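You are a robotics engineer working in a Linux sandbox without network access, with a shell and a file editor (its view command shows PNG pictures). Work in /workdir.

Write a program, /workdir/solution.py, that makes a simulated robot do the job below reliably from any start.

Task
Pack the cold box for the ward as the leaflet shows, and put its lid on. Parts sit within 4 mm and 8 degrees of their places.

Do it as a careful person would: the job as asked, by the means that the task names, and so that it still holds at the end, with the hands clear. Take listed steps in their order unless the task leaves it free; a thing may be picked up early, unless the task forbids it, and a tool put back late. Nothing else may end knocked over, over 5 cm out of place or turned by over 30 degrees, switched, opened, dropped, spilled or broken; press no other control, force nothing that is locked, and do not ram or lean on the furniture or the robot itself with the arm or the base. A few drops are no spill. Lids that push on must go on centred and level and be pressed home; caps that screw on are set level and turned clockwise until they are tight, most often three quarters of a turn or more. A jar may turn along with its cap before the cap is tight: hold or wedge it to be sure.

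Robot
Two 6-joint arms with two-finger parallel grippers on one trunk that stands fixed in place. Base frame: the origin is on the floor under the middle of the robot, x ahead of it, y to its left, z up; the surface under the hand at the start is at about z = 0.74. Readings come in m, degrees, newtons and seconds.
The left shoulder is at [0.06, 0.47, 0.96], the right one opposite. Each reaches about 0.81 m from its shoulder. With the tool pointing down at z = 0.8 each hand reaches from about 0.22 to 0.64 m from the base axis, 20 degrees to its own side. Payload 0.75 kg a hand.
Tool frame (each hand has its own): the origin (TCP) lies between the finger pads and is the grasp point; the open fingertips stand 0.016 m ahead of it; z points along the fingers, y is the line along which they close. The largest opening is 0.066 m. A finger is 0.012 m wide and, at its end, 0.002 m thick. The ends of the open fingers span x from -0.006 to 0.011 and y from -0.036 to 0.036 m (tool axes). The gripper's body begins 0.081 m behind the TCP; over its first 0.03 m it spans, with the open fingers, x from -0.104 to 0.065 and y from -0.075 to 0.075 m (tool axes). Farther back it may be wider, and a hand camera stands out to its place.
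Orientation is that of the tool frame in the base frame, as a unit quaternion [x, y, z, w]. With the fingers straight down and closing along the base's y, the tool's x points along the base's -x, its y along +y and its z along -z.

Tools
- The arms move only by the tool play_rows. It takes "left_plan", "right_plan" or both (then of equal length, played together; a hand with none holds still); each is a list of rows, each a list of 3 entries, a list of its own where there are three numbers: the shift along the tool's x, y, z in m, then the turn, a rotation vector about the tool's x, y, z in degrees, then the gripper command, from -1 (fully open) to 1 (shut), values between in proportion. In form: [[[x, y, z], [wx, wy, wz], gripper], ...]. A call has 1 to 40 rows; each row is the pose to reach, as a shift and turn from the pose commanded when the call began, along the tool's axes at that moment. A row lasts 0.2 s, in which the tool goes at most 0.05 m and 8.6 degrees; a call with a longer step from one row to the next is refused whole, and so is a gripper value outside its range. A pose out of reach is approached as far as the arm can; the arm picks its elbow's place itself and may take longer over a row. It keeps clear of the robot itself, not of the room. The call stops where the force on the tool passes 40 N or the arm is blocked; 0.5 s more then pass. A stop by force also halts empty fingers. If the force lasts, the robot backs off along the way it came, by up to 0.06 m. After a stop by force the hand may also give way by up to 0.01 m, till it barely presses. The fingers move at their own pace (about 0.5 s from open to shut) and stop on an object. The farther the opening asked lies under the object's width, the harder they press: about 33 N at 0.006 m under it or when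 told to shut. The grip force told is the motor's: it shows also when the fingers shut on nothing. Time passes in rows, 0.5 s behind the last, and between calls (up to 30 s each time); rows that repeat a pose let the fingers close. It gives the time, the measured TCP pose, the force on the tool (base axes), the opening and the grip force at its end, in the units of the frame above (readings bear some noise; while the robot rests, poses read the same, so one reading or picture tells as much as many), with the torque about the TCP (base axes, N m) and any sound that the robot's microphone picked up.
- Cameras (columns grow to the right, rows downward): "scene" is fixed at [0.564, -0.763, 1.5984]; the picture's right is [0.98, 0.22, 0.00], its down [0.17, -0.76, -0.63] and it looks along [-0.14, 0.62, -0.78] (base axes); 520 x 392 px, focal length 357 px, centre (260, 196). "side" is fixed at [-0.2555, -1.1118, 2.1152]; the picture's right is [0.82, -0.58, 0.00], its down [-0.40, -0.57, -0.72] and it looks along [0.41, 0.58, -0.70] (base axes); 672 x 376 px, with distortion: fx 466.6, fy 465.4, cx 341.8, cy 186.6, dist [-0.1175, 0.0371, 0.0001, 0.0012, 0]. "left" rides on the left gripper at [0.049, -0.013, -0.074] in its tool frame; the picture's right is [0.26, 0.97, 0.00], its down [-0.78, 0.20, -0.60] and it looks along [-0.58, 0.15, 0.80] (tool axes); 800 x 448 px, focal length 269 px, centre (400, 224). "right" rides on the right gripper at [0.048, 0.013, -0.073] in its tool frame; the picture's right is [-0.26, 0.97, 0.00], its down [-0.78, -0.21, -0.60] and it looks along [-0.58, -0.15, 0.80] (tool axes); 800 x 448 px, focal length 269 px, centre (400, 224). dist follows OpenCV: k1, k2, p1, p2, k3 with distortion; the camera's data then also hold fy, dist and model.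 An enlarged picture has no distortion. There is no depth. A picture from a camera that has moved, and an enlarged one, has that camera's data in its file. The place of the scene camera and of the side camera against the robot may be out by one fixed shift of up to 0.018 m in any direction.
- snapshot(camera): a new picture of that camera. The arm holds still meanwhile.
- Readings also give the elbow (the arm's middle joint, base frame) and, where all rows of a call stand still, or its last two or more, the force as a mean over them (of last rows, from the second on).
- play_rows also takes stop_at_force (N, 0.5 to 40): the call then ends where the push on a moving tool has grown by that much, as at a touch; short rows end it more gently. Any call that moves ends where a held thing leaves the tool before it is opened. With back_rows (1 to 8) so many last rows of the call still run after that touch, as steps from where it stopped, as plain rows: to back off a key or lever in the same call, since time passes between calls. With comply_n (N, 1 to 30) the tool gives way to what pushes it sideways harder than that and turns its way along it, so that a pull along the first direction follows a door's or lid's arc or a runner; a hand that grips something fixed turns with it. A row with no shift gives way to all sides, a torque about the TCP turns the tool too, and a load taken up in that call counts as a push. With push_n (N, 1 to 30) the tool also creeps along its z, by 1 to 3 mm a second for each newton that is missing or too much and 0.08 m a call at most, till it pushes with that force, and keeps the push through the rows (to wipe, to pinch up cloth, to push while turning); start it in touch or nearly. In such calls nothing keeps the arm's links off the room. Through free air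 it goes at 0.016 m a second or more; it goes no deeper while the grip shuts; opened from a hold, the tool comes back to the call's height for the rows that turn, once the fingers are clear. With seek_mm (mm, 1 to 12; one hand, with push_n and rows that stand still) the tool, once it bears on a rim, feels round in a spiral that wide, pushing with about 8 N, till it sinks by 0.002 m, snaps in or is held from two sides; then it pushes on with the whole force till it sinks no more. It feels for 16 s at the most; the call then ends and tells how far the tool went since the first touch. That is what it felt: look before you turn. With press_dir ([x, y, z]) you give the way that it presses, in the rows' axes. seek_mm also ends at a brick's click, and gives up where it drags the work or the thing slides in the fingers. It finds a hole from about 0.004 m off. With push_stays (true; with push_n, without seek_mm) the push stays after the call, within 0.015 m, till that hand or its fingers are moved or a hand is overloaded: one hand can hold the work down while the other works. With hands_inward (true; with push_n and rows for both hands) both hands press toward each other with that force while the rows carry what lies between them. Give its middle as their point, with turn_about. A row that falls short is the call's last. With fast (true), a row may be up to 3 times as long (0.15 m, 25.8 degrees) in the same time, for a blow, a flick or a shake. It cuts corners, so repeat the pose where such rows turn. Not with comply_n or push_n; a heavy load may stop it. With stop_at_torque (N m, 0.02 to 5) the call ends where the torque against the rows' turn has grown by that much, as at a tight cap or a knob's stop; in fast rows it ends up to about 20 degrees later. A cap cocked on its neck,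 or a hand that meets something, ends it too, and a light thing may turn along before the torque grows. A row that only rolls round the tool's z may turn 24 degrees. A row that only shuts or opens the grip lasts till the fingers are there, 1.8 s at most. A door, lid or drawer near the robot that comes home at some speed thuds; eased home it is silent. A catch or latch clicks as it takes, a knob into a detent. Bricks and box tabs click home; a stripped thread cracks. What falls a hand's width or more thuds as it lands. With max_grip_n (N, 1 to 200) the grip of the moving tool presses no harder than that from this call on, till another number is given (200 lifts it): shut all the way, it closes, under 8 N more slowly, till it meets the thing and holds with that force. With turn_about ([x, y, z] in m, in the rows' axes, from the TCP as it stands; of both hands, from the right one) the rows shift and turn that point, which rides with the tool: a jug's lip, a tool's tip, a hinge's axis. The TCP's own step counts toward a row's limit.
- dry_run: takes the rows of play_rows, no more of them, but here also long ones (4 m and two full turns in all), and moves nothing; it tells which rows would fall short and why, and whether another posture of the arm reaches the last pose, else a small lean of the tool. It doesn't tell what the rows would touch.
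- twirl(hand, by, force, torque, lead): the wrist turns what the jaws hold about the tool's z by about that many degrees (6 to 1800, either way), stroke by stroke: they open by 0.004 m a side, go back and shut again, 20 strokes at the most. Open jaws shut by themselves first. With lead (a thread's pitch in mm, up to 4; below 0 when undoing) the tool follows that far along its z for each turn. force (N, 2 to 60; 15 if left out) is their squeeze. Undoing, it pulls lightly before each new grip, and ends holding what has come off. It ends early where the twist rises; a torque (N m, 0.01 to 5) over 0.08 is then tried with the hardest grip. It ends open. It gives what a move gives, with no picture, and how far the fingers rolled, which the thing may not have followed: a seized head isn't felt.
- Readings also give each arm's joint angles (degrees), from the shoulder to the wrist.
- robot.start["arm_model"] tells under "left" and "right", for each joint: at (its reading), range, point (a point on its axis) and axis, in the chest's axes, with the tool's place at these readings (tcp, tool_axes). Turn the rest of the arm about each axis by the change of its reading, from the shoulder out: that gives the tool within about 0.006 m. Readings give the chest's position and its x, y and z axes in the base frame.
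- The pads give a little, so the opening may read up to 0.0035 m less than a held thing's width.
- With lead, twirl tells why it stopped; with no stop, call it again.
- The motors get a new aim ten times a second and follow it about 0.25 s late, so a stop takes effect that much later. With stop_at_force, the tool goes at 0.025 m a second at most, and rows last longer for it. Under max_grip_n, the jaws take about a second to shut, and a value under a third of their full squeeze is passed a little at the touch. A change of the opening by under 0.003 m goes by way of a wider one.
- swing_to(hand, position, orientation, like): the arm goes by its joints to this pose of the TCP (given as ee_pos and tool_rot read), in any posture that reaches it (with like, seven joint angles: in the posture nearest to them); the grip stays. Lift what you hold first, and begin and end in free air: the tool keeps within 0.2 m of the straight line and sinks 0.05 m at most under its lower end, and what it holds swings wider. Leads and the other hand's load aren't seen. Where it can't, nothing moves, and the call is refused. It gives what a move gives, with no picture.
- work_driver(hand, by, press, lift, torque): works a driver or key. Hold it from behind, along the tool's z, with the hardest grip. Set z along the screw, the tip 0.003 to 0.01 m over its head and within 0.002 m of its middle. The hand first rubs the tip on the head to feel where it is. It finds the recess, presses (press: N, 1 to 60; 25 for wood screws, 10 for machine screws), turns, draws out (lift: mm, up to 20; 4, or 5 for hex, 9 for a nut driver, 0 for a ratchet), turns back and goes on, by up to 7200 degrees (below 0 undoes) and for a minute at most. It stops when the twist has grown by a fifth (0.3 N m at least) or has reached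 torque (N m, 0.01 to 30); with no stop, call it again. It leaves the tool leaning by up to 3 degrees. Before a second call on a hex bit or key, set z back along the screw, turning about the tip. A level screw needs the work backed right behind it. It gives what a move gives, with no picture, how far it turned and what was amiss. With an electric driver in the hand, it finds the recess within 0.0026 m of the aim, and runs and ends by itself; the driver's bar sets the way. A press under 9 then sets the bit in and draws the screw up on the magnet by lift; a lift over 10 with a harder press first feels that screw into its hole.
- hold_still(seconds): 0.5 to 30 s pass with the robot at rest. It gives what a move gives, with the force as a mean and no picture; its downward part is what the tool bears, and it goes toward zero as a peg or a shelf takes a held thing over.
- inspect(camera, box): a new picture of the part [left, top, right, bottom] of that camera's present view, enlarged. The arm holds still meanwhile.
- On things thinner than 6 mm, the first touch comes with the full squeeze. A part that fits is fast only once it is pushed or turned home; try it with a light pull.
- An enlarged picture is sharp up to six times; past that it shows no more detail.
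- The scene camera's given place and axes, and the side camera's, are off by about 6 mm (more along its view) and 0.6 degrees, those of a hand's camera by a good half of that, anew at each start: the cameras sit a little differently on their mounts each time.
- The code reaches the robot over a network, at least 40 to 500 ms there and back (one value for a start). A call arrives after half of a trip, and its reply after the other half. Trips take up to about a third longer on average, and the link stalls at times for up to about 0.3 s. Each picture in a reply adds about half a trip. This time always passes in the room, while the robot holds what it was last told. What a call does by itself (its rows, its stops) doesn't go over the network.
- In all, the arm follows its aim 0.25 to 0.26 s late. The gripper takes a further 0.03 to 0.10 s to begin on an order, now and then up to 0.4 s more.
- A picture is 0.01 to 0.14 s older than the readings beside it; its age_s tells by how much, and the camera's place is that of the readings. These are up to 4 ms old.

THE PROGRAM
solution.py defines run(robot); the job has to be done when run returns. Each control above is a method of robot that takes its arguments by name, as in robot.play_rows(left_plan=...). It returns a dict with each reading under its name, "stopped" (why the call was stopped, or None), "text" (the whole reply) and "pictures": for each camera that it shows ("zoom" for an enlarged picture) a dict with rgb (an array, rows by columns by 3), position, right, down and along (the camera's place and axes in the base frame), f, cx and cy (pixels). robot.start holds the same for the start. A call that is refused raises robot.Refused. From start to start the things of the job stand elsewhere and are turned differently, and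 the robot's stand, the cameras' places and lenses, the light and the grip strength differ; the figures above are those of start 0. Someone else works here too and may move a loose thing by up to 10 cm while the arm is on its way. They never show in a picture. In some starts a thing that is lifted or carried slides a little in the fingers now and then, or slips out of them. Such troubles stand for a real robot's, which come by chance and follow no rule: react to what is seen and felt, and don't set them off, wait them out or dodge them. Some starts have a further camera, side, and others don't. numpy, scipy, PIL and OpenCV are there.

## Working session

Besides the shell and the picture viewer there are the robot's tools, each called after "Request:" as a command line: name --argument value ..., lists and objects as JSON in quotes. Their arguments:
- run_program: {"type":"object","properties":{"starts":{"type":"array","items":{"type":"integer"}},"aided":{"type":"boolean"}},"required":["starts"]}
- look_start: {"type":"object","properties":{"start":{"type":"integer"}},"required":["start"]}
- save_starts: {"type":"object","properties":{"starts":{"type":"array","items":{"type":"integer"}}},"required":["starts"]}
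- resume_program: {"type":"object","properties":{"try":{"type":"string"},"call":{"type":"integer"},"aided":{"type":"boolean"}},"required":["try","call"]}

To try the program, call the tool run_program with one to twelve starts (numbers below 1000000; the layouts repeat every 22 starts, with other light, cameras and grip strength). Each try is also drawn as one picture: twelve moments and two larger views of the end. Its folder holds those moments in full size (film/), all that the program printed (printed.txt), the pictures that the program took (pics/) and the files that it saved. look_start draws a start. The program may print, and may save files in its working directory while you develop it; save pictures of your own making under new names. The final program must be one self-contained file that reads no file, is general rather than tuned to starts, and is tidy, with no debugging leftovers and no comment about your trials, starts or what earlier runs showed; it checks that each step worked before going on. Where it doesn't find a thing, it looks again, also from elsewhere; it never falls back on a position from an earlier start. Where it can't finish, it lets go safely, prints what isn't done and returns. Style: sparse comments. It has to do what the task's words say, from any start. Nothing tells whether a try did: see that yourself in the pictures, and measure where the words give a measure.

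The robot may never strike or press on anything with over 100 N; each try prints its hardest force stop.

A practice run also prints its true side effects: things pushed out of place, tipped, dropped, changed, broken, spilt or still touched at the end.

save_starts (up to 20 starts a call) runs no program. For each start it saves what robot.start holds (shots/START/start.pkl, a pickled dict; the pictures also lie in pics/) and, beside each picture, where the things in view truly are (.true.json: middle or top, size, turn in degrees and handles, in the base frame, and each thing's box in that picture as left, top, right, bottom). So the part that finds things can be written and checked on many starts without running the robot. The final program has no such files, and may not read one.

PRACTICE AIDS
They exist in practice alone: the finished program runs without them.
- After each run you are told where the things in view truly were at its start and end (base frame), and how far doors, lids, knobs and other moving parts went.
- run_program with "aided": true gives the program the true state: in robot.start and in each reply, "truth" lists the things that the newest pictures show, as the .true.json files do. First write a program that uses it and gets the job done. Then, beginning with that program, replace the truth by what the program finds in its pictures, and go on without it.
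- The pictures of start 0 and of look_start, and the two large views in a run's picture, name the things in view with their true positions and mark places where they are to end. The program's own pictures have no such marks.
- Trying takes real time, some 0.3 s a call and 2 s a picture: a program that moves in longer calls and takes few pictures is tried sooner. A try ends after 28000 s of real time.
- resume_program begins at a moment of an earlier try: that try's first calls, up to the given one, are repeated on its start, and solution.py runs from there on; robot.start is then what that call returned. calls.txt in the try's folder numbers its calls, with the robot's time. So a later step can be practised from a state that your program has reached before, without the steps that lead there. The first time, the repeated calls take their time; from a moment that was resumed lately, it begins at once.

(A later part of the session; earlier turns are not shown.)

```bash
cd /workdir && wc -l src/*.py dev/rec.py && cat mk.sh && cat src/a_geom.py src/b_vision.py
```

```text
  173 src/a_geom.py
  246 src/b_vision.py
  231 src/c_parts.py
  350 src/d_arm.py
  207 src/e_scene.py
  317 src/f_plan.py
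  440 src/g_job.py
   87 dev/rec.py
 2051 total
#!/bin/sh
cd /workdir && cat src/*.py dev/rec.py > solution.py && python3 -c "import solution"
"""Packs the cold box as its leaflet shows: cool packs, insert, vials, logger, lid."""
import contextlib
import functools
import itertools

import cv2
import numpy as np
from scipy.spatial import ConvexHull
from scipy.spatial.transform import Rotation

TABLE = 0.74
UP = np.array([0.0, 0.0, 1.0])
norm = np.linalg.norm


# ---------------------------------------------------------------- geometry

def pose(p=(0, 0, 0), R=None):
    T = np.eye(4)
    T[:3, 3] = p
    if R is not None:
        T[:3, :3] = R
    return T


def rot(axis, deg):
    c, s = np.cos(np.radians(deg)), np.sin(np.radians(deg))
    i, j = {"x": (1, 2), "y": (2, 0), "z": (0, 1)}[axis]
    T = np.zeros(np.shape(deg) + (4, 4)) + np.eye(4)
    T[..., i, i] = T[..., j, j] = c
    T[..., j, i], T[..., i, j] = s, -s
    return T


def at(x, y, z, yaw=0.0):
    return pose((x, y, z)) @ rot("z", yaw)


def inv(T):
    return pose(-T[:3, :3].T @ T[:3, 3], T[:3, :3].T)


def xf(T, P):
    if T.ndim > 2:
        return np.asarray(P) @ T[..., :3, :3].swapaxes(-1, -2) + T[..., None, :3, 3]
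    return np.asarray(P) @ T[:3, :3].T + T[:3, 3]


def expm(w):
    return cv2.Rodrigues(np.asarray(w, float))[0]


def logm(R):
    return Rotation.from_matrix(R).as_rotvec()


def shifted(T, d):
    T = T.copy()
    T[..., :3, 3] += d
    return T


def raised(T, dz):
    return shifted(T, np.multiply.outer(dz, UP))


def backed(T, d):
    return shifted(T, -d * T[..., :3, 2])


def blend(A, B, t):
    return pose(A[:3, 3] + t * (B[:3, 3] - A[:3, 3]), expm(t * logm(B[:3, :3] @ A[:3, :3].T)) @ A[:3, :3])


def gap(A, B):
    """Distance in m and angle in degrees between two poses."""
    return norm(A[:3, 3] - B[:3, 3]), np.degrees(norm(logm(A[:3, :3] @ B[:3, :3].T)))


def yaw_of(T):
    return np.degrees(np.arctan2(T[1, 0] - T[0, 1], T[0, 0] + T[1, 1]))


def tilt_of(T):
    return np.degrees(np.arccos(np.clip(T[..., 2, 2], -1, 1)))


def wrap(deg):
    return (deg + 180) % 360 - 180


def unit(v):
    return v / np.maximum(norm(v, axis=-1, keepdims=True), 1e-12)


def turned(T, point, a, b):
    """A pose turned about one of its own points, so that its direction a comes to lie along b."""
    a = T[:3, :3] @ a
    R = expm(unit(np.cross(a, b)) * np.arccos(np.clip(a @ b, -1, 1))) @ T[:3, :3]
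    return pose(xf(T, point) - R @ point, R)


def ring(r, z, n=40, x=0.0, y=0.0):
    a = np.arange(n) * 2 * np.pi / n
    return np.stack([x + r * np.cos(a), y + r * np.sin(a), np.full(n, z)], 1)


def rounded(hx, hy, r, z, x=0.0, y=0.0, n=5):
    out = []
    for k, (sx, sy) in enumerate([(1, 1), (-1, 1), (-1, -1), (1, -1)]):
        a = np.radians(90 * k + np.linspace(0, 90, n))
        out.append(np.stack([x + sx * (hx - r) + r * np.cos(a), y + sy * (hy - r) + r * np.sin(a), np.full(n, z)], 1))
    return np.vstack(out)


def corners(lo, hi):
    return np.array(list(itertools.product(*zip(lo, hi))), float)


def filleted(hx, hy, z0, z1, r, fillet):
    layers = []
    for a in np.radians([0, 30, 60, 90]):
        inset, rise = fillet * (1 - np.sin(a)), fillet * (1 - np.cos(a))
        layers += [rounded(hx - inset, hy - inset, max(r - inset, 1e-5), z) for z in (z0 + rise, z1 - rise)]
    return np.vstack(layers)


def planes(P):
    """Half-spaces n.x + d <= 0 of the convex hull of the points."""
    return np.unique(ConvexHull(P).equations.round(6), axis=0)


def prism(hx, hy, z0, z1, r=0.0, x=0.0, y=0.0, n=5):
    return np.vstack([rounded(hx, hy, max(r, 1e-5), z, x, y, n) for z in (z0, z1)])


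def drum(r, z0, z1):
    return np.vstack([ring(r, z0), ring(r, z1)])


def lattice(C, counts):
    """Points on the faces of a solid with eight corners."""
    t = np.stack(np.meshgrid(*[np.linspace(0, 1, n) for n in counts], indexing="ij"), -1).reshape(-1, 3)
    t = t[((t == 0) | (t == 1)).any(1)]
    return np.where(corners((0, 0, 0), (1, 1, 1)) > 0, t[:, None], 1 - t[:, None]).prod(2) @ C


def distance(P, slabs):
    """Signed distance from points to upright slabs (hx, hy, z0, z1, corner radius, x, y)."""
    hx, hy, z0, z1, r, x, y = slabs.T
    dx, dy = np.abs(P[:, :1] - x) - hx + r, np.abs(P[:, 1:2] - y) - hy + r
    dz = np.maximum(z0 - P[:, 2:], P[:, 2:] - z1)
    flat = np.hypot(np.maximum(dx, 0), np.maximum(dy, 0)) + np.minimum(np.maximum(dx, dy), 0) - r
    return (np.hypot(np.maximum(flat, 0), np.maximum(dz, 0)) + np.minimum(np.maximum(flat, dz), 0)).min(1)


def moved(T, solids, grow=0.0):
    M = inv(T)
    return [S @ M - [0, 0, 0, grow] for S in solids]


def hidden(eye, P, solids, skip=0.0015):
    """Whether the sight line from the eye to each point passes through a solid."""
    out = np.zeros(len(P), bool)
    D = P - eye
    end = 1 - skip / norm(D, axis=1)
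    for S in solids:
        a, b = S[:, :3] @ eye + S[:, 3], D @ S[:, :3].T
        t = -a / np.where(np.abs(b) < 1e-12, 1e-12, b)
        enter = np.maximum(np.where(b < 0, t, 0).max(1), 0)
        leave = np.minimum(np.where(b >= 0, t, 1).min(1), end)
        out |= enter < leave
    return out


# ---------------------------------------------------------------- pictures

# Each colour is a stretch in the plane of log(R/G) and log(B/G), with its width.
COLOURS = {
    "blue": ((-0.12, 0.29), (-0.62, 0.52), 0.065),
    "cyan": ((-0.30, 0.10), (-0.72, 0.22), 0.035),
    "board": ((-0.19, 0.15), (-0.33, 0.21), 0.035),
    "yellow": ((0.08, -0.48), (0.19, -1.5), 0.09),
    "orange": ((0.23, -0.29), (0.6, -0.9), 0.1),
    "grey": ((-0.02, 0.02), (0.05, -0.04), 0.07),
}
BRIGHT = ("cyan", "yellow", "orange")
SHADES = {"foam": (0.0, 0.8), "dark": (0.0, 0.58), "black": (0.0, 0.42), "white": (0.55, 9.0)}


def chroma(rgb):
    L = np.log(rgb + 6.0)
    return L[..., 0] - L[..., 1], L[..., 2] - L[..., 1]


def white_point(rgb):
    """Tint and brightness of the grey surfaces in a picture."""
    x = rgb[::4, ::4].reshape(-1, 3).astype(np.float32)
    c = np.stack(chroma(x), 1)
    ok = (x.max(1) > 90) & (x.max(1) < 245) & (np.abs(c).max(1) < 0.25)
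    if ok.sum() < 50:
        return np.array([0.0, -0.05, 150.0])
    return np.append(np.median(c[ok], 0), np.median(x[ok, 1]))


class View:
    def __init__(self, pic, T=None, white=None, blockers=()):
        self.rgb = np.asarray(pic["rgb"], np.float32)
        self.f, self.c = pic["f"], np.array([pic["cx"], pic["cy"]]) - 0.5
        self.T = camera_pose(pic) if T is None else T
        self.white = white_point(self.rgb) if white is None else white
        self.blockers = list(blockers)
        self.size = np.array(self.rgb.shape[1::-1])
        self.smooth = cv2.GaussianBlur(self.rgb, (0, 0), 0.7)
        self.maps = {}

    @property
    def eye(self):
        return self.T[:3, 3]

    def project(self, P):
        Q = (np.asarray(P) - self.eye) @ self.T[:3, :3]
        return self.c + self.f * Q[..., :2] / np.maximum(Q[..., 2:], 1e-3)

    def depth(self, P):
        return (np.asarray(P) - self.eye) @ self.T[:3, 2]

    def rays(self, uv):
        d = (np.asarray(uv, float) - self.c) / self.f
        return np.concatenate([d, np.ones_like(d[..., :1])], -1) @ self.T[:3, :3].T

    def on_plane(self, uv, z):
        d = self.rays(uv)
        return self.eye + d * (z - self.eye[2]) / np.minimum(d[..., 2:], -1e-3)

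    def inside(self, P, margin=3):
        uv = self.project(P)
        return (self.depth(P) > 0.02) & ((uv > margin) & (uv < self.size - 1 - margin)).all(-1)

    def sees(self, P, others=()):
        return self.inside(P) & ~hidden(self.eye, P, self.blockers + list(others))

    def likeness(self, rgb, name):
        """How much pixels look like one of the colours named, allowing for channels that are burnt out."""
        out = [self.nearness(rgb, n) for n in name.split("|")]
        out += [self.nearness(rgb * (1 + np.clip(rgb - 225, 0, 25) / 80), n) for n in name.split("|") if n in BRIGHT]
        return np.max(out, 0)

    def nearness(self, rgb, name):
        u, v = chroma(rgb)
        if name == "glossy cyan":
            u, v = u - self.white[0], v - self.white[1]
            return np.clip((-u - 1.6 * v - 0.035 - 2 / (rgb[..., 1] + 6)) / 0.06, 0, 1) * (v > -0.06) * (u < -0.08)
        a, b, width = COLOURS.get(name, COLOURS["grey"])
        u, v, du, dv = u - self.white[0] - a[0], v - self.white[1] - a[1], b[0] - a[0], b[1] - a[1]
        t = np.clip((u * du + v * dv) / (du * du + dv * dv), 0, 1)
        light = rgb.max(-1) / self.white[2]
        if name in SHADES:
            width = width + 3.0 / (rgb[..., 1] + 6)
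        p = np.exp(-((u - t * du) ** 2 + (v - t * dv) ** 2) / (2 * width ** 2))
        lo, hi = SHADES.get(name, (0.2, 9.0))
        return p * np.clip((light - lo) / 0.1 + 1, 0, 1) * np.clip((hi - light) / 0.1, 0, 1)

    def colour(self, name):
        if name not in self.maps:
            self.maps[name] = self.likeness(self.smooth, name).astype(np.float32)
        return self.maps[name]


def camera_pose(pic):
    U, _, V = np.linalg.svd(np.stack([pic["right"], pic["down"], pic["along"]], 1))
    return pose(pic["position"], U @ V)


def sample(image, uv):
    uv = np.asarray(uv, np.float32)
    flat = uv.reshape(-1, uv.shape[-2], 2)
    out = cv2.remap(image, flat, None, cv2.INTER_LINEAR, borderMode=cv2.BORDER_REPLICATE)
    return out.reshape(uv.shape[:-1] + image.shape[2:])


# ---------------------------------------------------------------- fitting shapes to edges

class Edge:
    """The outline of a convex part, or a closed curve on a face (counter-clockwise about its normal)."""

    def __init__(self, points, inner, outer=None, normal=None, line=False, shade=0, extra=False, keep=None, glossy=False):
        self.points, self.inner, self.outer = np.asarray(points, float), inner, outer
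        self.normal = None if normal is None else np.broadcast_to(np.asarray(normal, float), self.points.shape)
        self.line, self.shade, self.extra, self.keep, self.glossy = line, shade, extra, keep, glossy

    def samples(self, view, T, spacing):
        """Points in the part's frame, their pixels and the outward normals in the picture."""
        W = xf(T, self.points)
        uv = view.project(W)
        if self.normal is None:
            order = cv2.convexHull(uv.astype(np.float32), returnPoints=False).ravel()[::-1]
        else:
            order = np.arange(len(W))
        after = np.roll(order, -1)
        run = np.concatenate([[0], np.cumsum(np.minimum(norm(uv[after] - uv[order], axis=1), 1500))])
        count = int(np.clip(run[-1] / spacing, 12, 220))
        s = (np.arange(count) + 0.5) * run[-1] / count
        k = np.clip(np.searchsorted(run, s) - 1, 0, len(order) - 1)
        t = ((s - run[k]) / np.maximum(run[k + 1] - run[k], 1e-9))[:, None]
        A, B = self.points[order[k]], self.points[after[k]]
        P = A + t * (B - A)
        d = unit(uv[after[k]] - uv[order[k]])
        ok = (view.depth(W[order[k]]) > 0.005) & (view.depth(W[after[k]]) > 0.005)
        if self.normal is not None:
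            facing = (unit(view.eye - xf(T, P)) * (self.normal[order[k]] @ T[:3, :3].T)).sum(1)
            ok &= facing > 0.15
        if self.keep:
            ok &= self.keep(P)
        return P[ok], view.project(xf(T, P[ok])), np.stack([-d[ok, 1], d[ok, 0]], 1)


class Shape:
    def __init__(self, edges, solids, centre):
        self.edges, self.solids, self.centre = edges, solids, np.asarray(centre, float)


def find_steps(view, edge, uv, n, reach):
    """Offset along each normal at which the picture shows this edge, how clearly, and whether its colour spills over."""
    s = np.arange(-reach - 4, reach + 5.0)
    far = sample(view.smooth, uv[:, None] + np.arange(-reach - 4, reach + 15.0)[:, None] * n[:, None])
    C, spill = far[:, :len(s)], np.zeros(len(uv), bool)
    u, v = chroma(C)
    if edge.line:
        peak = cv2.GaussianBlur((C[..., 0] + C[..., 1]) / 2 - C[..., 2], (0, 0), 1.2, sigmaY=1e-3)[:, 3:-3]
        strength = np.maximum(peak[:, 1:-1], 0)
        score = np.clip(strength / 30, 0, 1) * np.clip((view.white[1] - v[:, 4:-4]) / 0.3, 0, 1)
    else:
        peak = norm(C[:, 4:-2] - C[:, 2:-4], axis=2)
        strength = peak[:, 1:-1]
        like = view.likeness(far if edge.glossy else C, edge.inner)
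        score = 1.0
        if edge.glossy:
            gain = np.cumsum(1.4 * like - 0.4, 1)
            ahead = np.max([gain[:, 6 + k:len(s) - 2 + k] for k in range(13)], 0) - gain[:, 6:len(s) - 2]
            score, spill, like = np.exp(-ahead / 1.5), like[:, reach + 7:reach + 10].mean(1) > 0.5, like[:, :len(s)]
        score = score * np.maximum(like[:, 2:-6], like[:, 1:-7])
        if edge.outer:
            score = score * view.likeness(C[:, 7:-1], edge.outer)
        elif not edge.shade:
            score = score * (1 - 0.9 * np.minimum(like[:, 8:], like[:, 6:-2]))
        if edge.shade:
            grey = C.mean(2)
            score = score * np.clip(edge.shade * (grey[:, 2:-6] - grey[:, 6:-2]) / (0.1 * grey[:, 4:-4] + 4), 0, 1)
        else:
            score = score * np.sqrt(np.clip(strength / (0.25 * C[:, 4:-4].mean(2) + 8), 0, 1))
        if edge.inner not in SHADES:
            strength = strength * np.hypot(u[:, 5:-3] - u[:, 3:-5], v[:, 5:-3] - v[:, 3:-5])
    a, b, c = peak[:, :-2], peak[:, 1:-1], peak[:, 2:]
    score = score * ((b >= a) & (b > c))
    rank = score * np.sqrt(strength) * np.exp(-0.5 * (s[4:-4] / (0.9 * reach)) ** 2)
    i, j = np.arange(len(uv)), rank.argmax(1)
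    a, b, c = a[i, j], b[i, j], c[i, j]
    return s[4 + j] + np.clip(0.5 * (a - c) / np.minimum(a - 2 * b + c, -1e-6), -1, 1), score[i, j], spill


def measure(view, shape, T, reach, others=(), spacing=4):
    """Visible edge points of a shape, where the picture shows them, their normals and weights."""
    solids = moved(T, shape.solids, -0.0017) + list(others)
    out = []
    for edge in shape.edges:
        P, uv, n = edge.samples(view, T, spacing)
        ok = view.sees(xf(T, P), solids)
        if ok.any():
            P, uv, n = P[ok], uv[ok], n[ok]
            offset, score, spill = find_steps(view, edge, uv, n, reach)
            if edge.glossy and edge.extra:
                score = score * (np.abs(unit(view.eye - xf(T, P)) @ T[:3, 0]) > 0.16)
            ok = (score > 0.2) | spill | (not edge.extra)
            out.append((P[ok], (uv + offset[:, None] * n)[ok], n[ok], 1.0 * (score[ok] > 0.2)))
    if not out:
        return np.zeros((0, 3)), np.zeros((0, 2)), np.zeros((0, 2)), np.zeros(0)
    return tuple(np.concatenate(x) for x in zip(*out))


class Fit:
    def __init__(self, T, count, total, info):
        self.T, self.count, self.total, self.info = T, count, total, info
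        self.share = count / max(total, 1)
        self.merit = count * self.share ** 2

    def good(self, share=0.5, count=25):
        return self.share >= share and self.count >= count


def spread(shift, height, tilt, yaw):
    """Information matrix of a pose that is known within so many m and degrees."""
    return np.diag(1 / np.array([shift, shift, height, *np.radians([tilt, tilt, yaw])]) ** 2)


def fit(views, shape, T, info, others=(), doubt=0.008, prior=None):
    """Pose of a shape that suits its edges in the views and a prior belief; T may be off by doubt."""
    prior = T if prior is None else prior
    widest = max(doubt * v.f / max(v.depth(xf(T, shape.centre)), 0.05) for v in views)
    for reach in [r for r in (40, 27, 18, 12, 8) if r < 1.25 * widest] + [5, 3, 3]:
        found = [(v,) + measure(v, shape, T, reach, others) for v in views]
        for _ in range(4):
            centre = xf(T, shape.centre)
            e = np.concatenate([centre - xf(prior, shape.centre), logm(T[:3, :3] @ prior[:3, :3].T)])
            H, g, count, total = info.copy(), -info @ e, 0, 0
            for view, P, target, n, w in found:
                W = xf(T, P)
                uv = view.project(W)
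                r = (n * (target - uv)).sum(1)
                dz = -(n * (uv - view.c)).sum(1, keepdims=True)
                G = np.hstack([n * view.f, dz]) @ view.T[:3, :3].T / view.depth(W)[:, None]
                J = np.hstack([G, np.cross(W - centre, G)])
                k = w / (1 + (r / (0.3 * reach)) ** 2) ** 2 / (0.5 * reach) ** 2
                H, g = H + (J.T * k) @ J, g + J.T @ (k * r)
                count, total = count + int(((np.abs(r) < 1.3) & (w > 0)).sum()), total + len(r)
            d = np.linalg.solve(H, g)
            R = expm(d[3:]) @ T[:3, :3]
            T = pose(centre + d[:3] - R @ shape.centre, R)
    return Fit(T, count, total, H - info)
```

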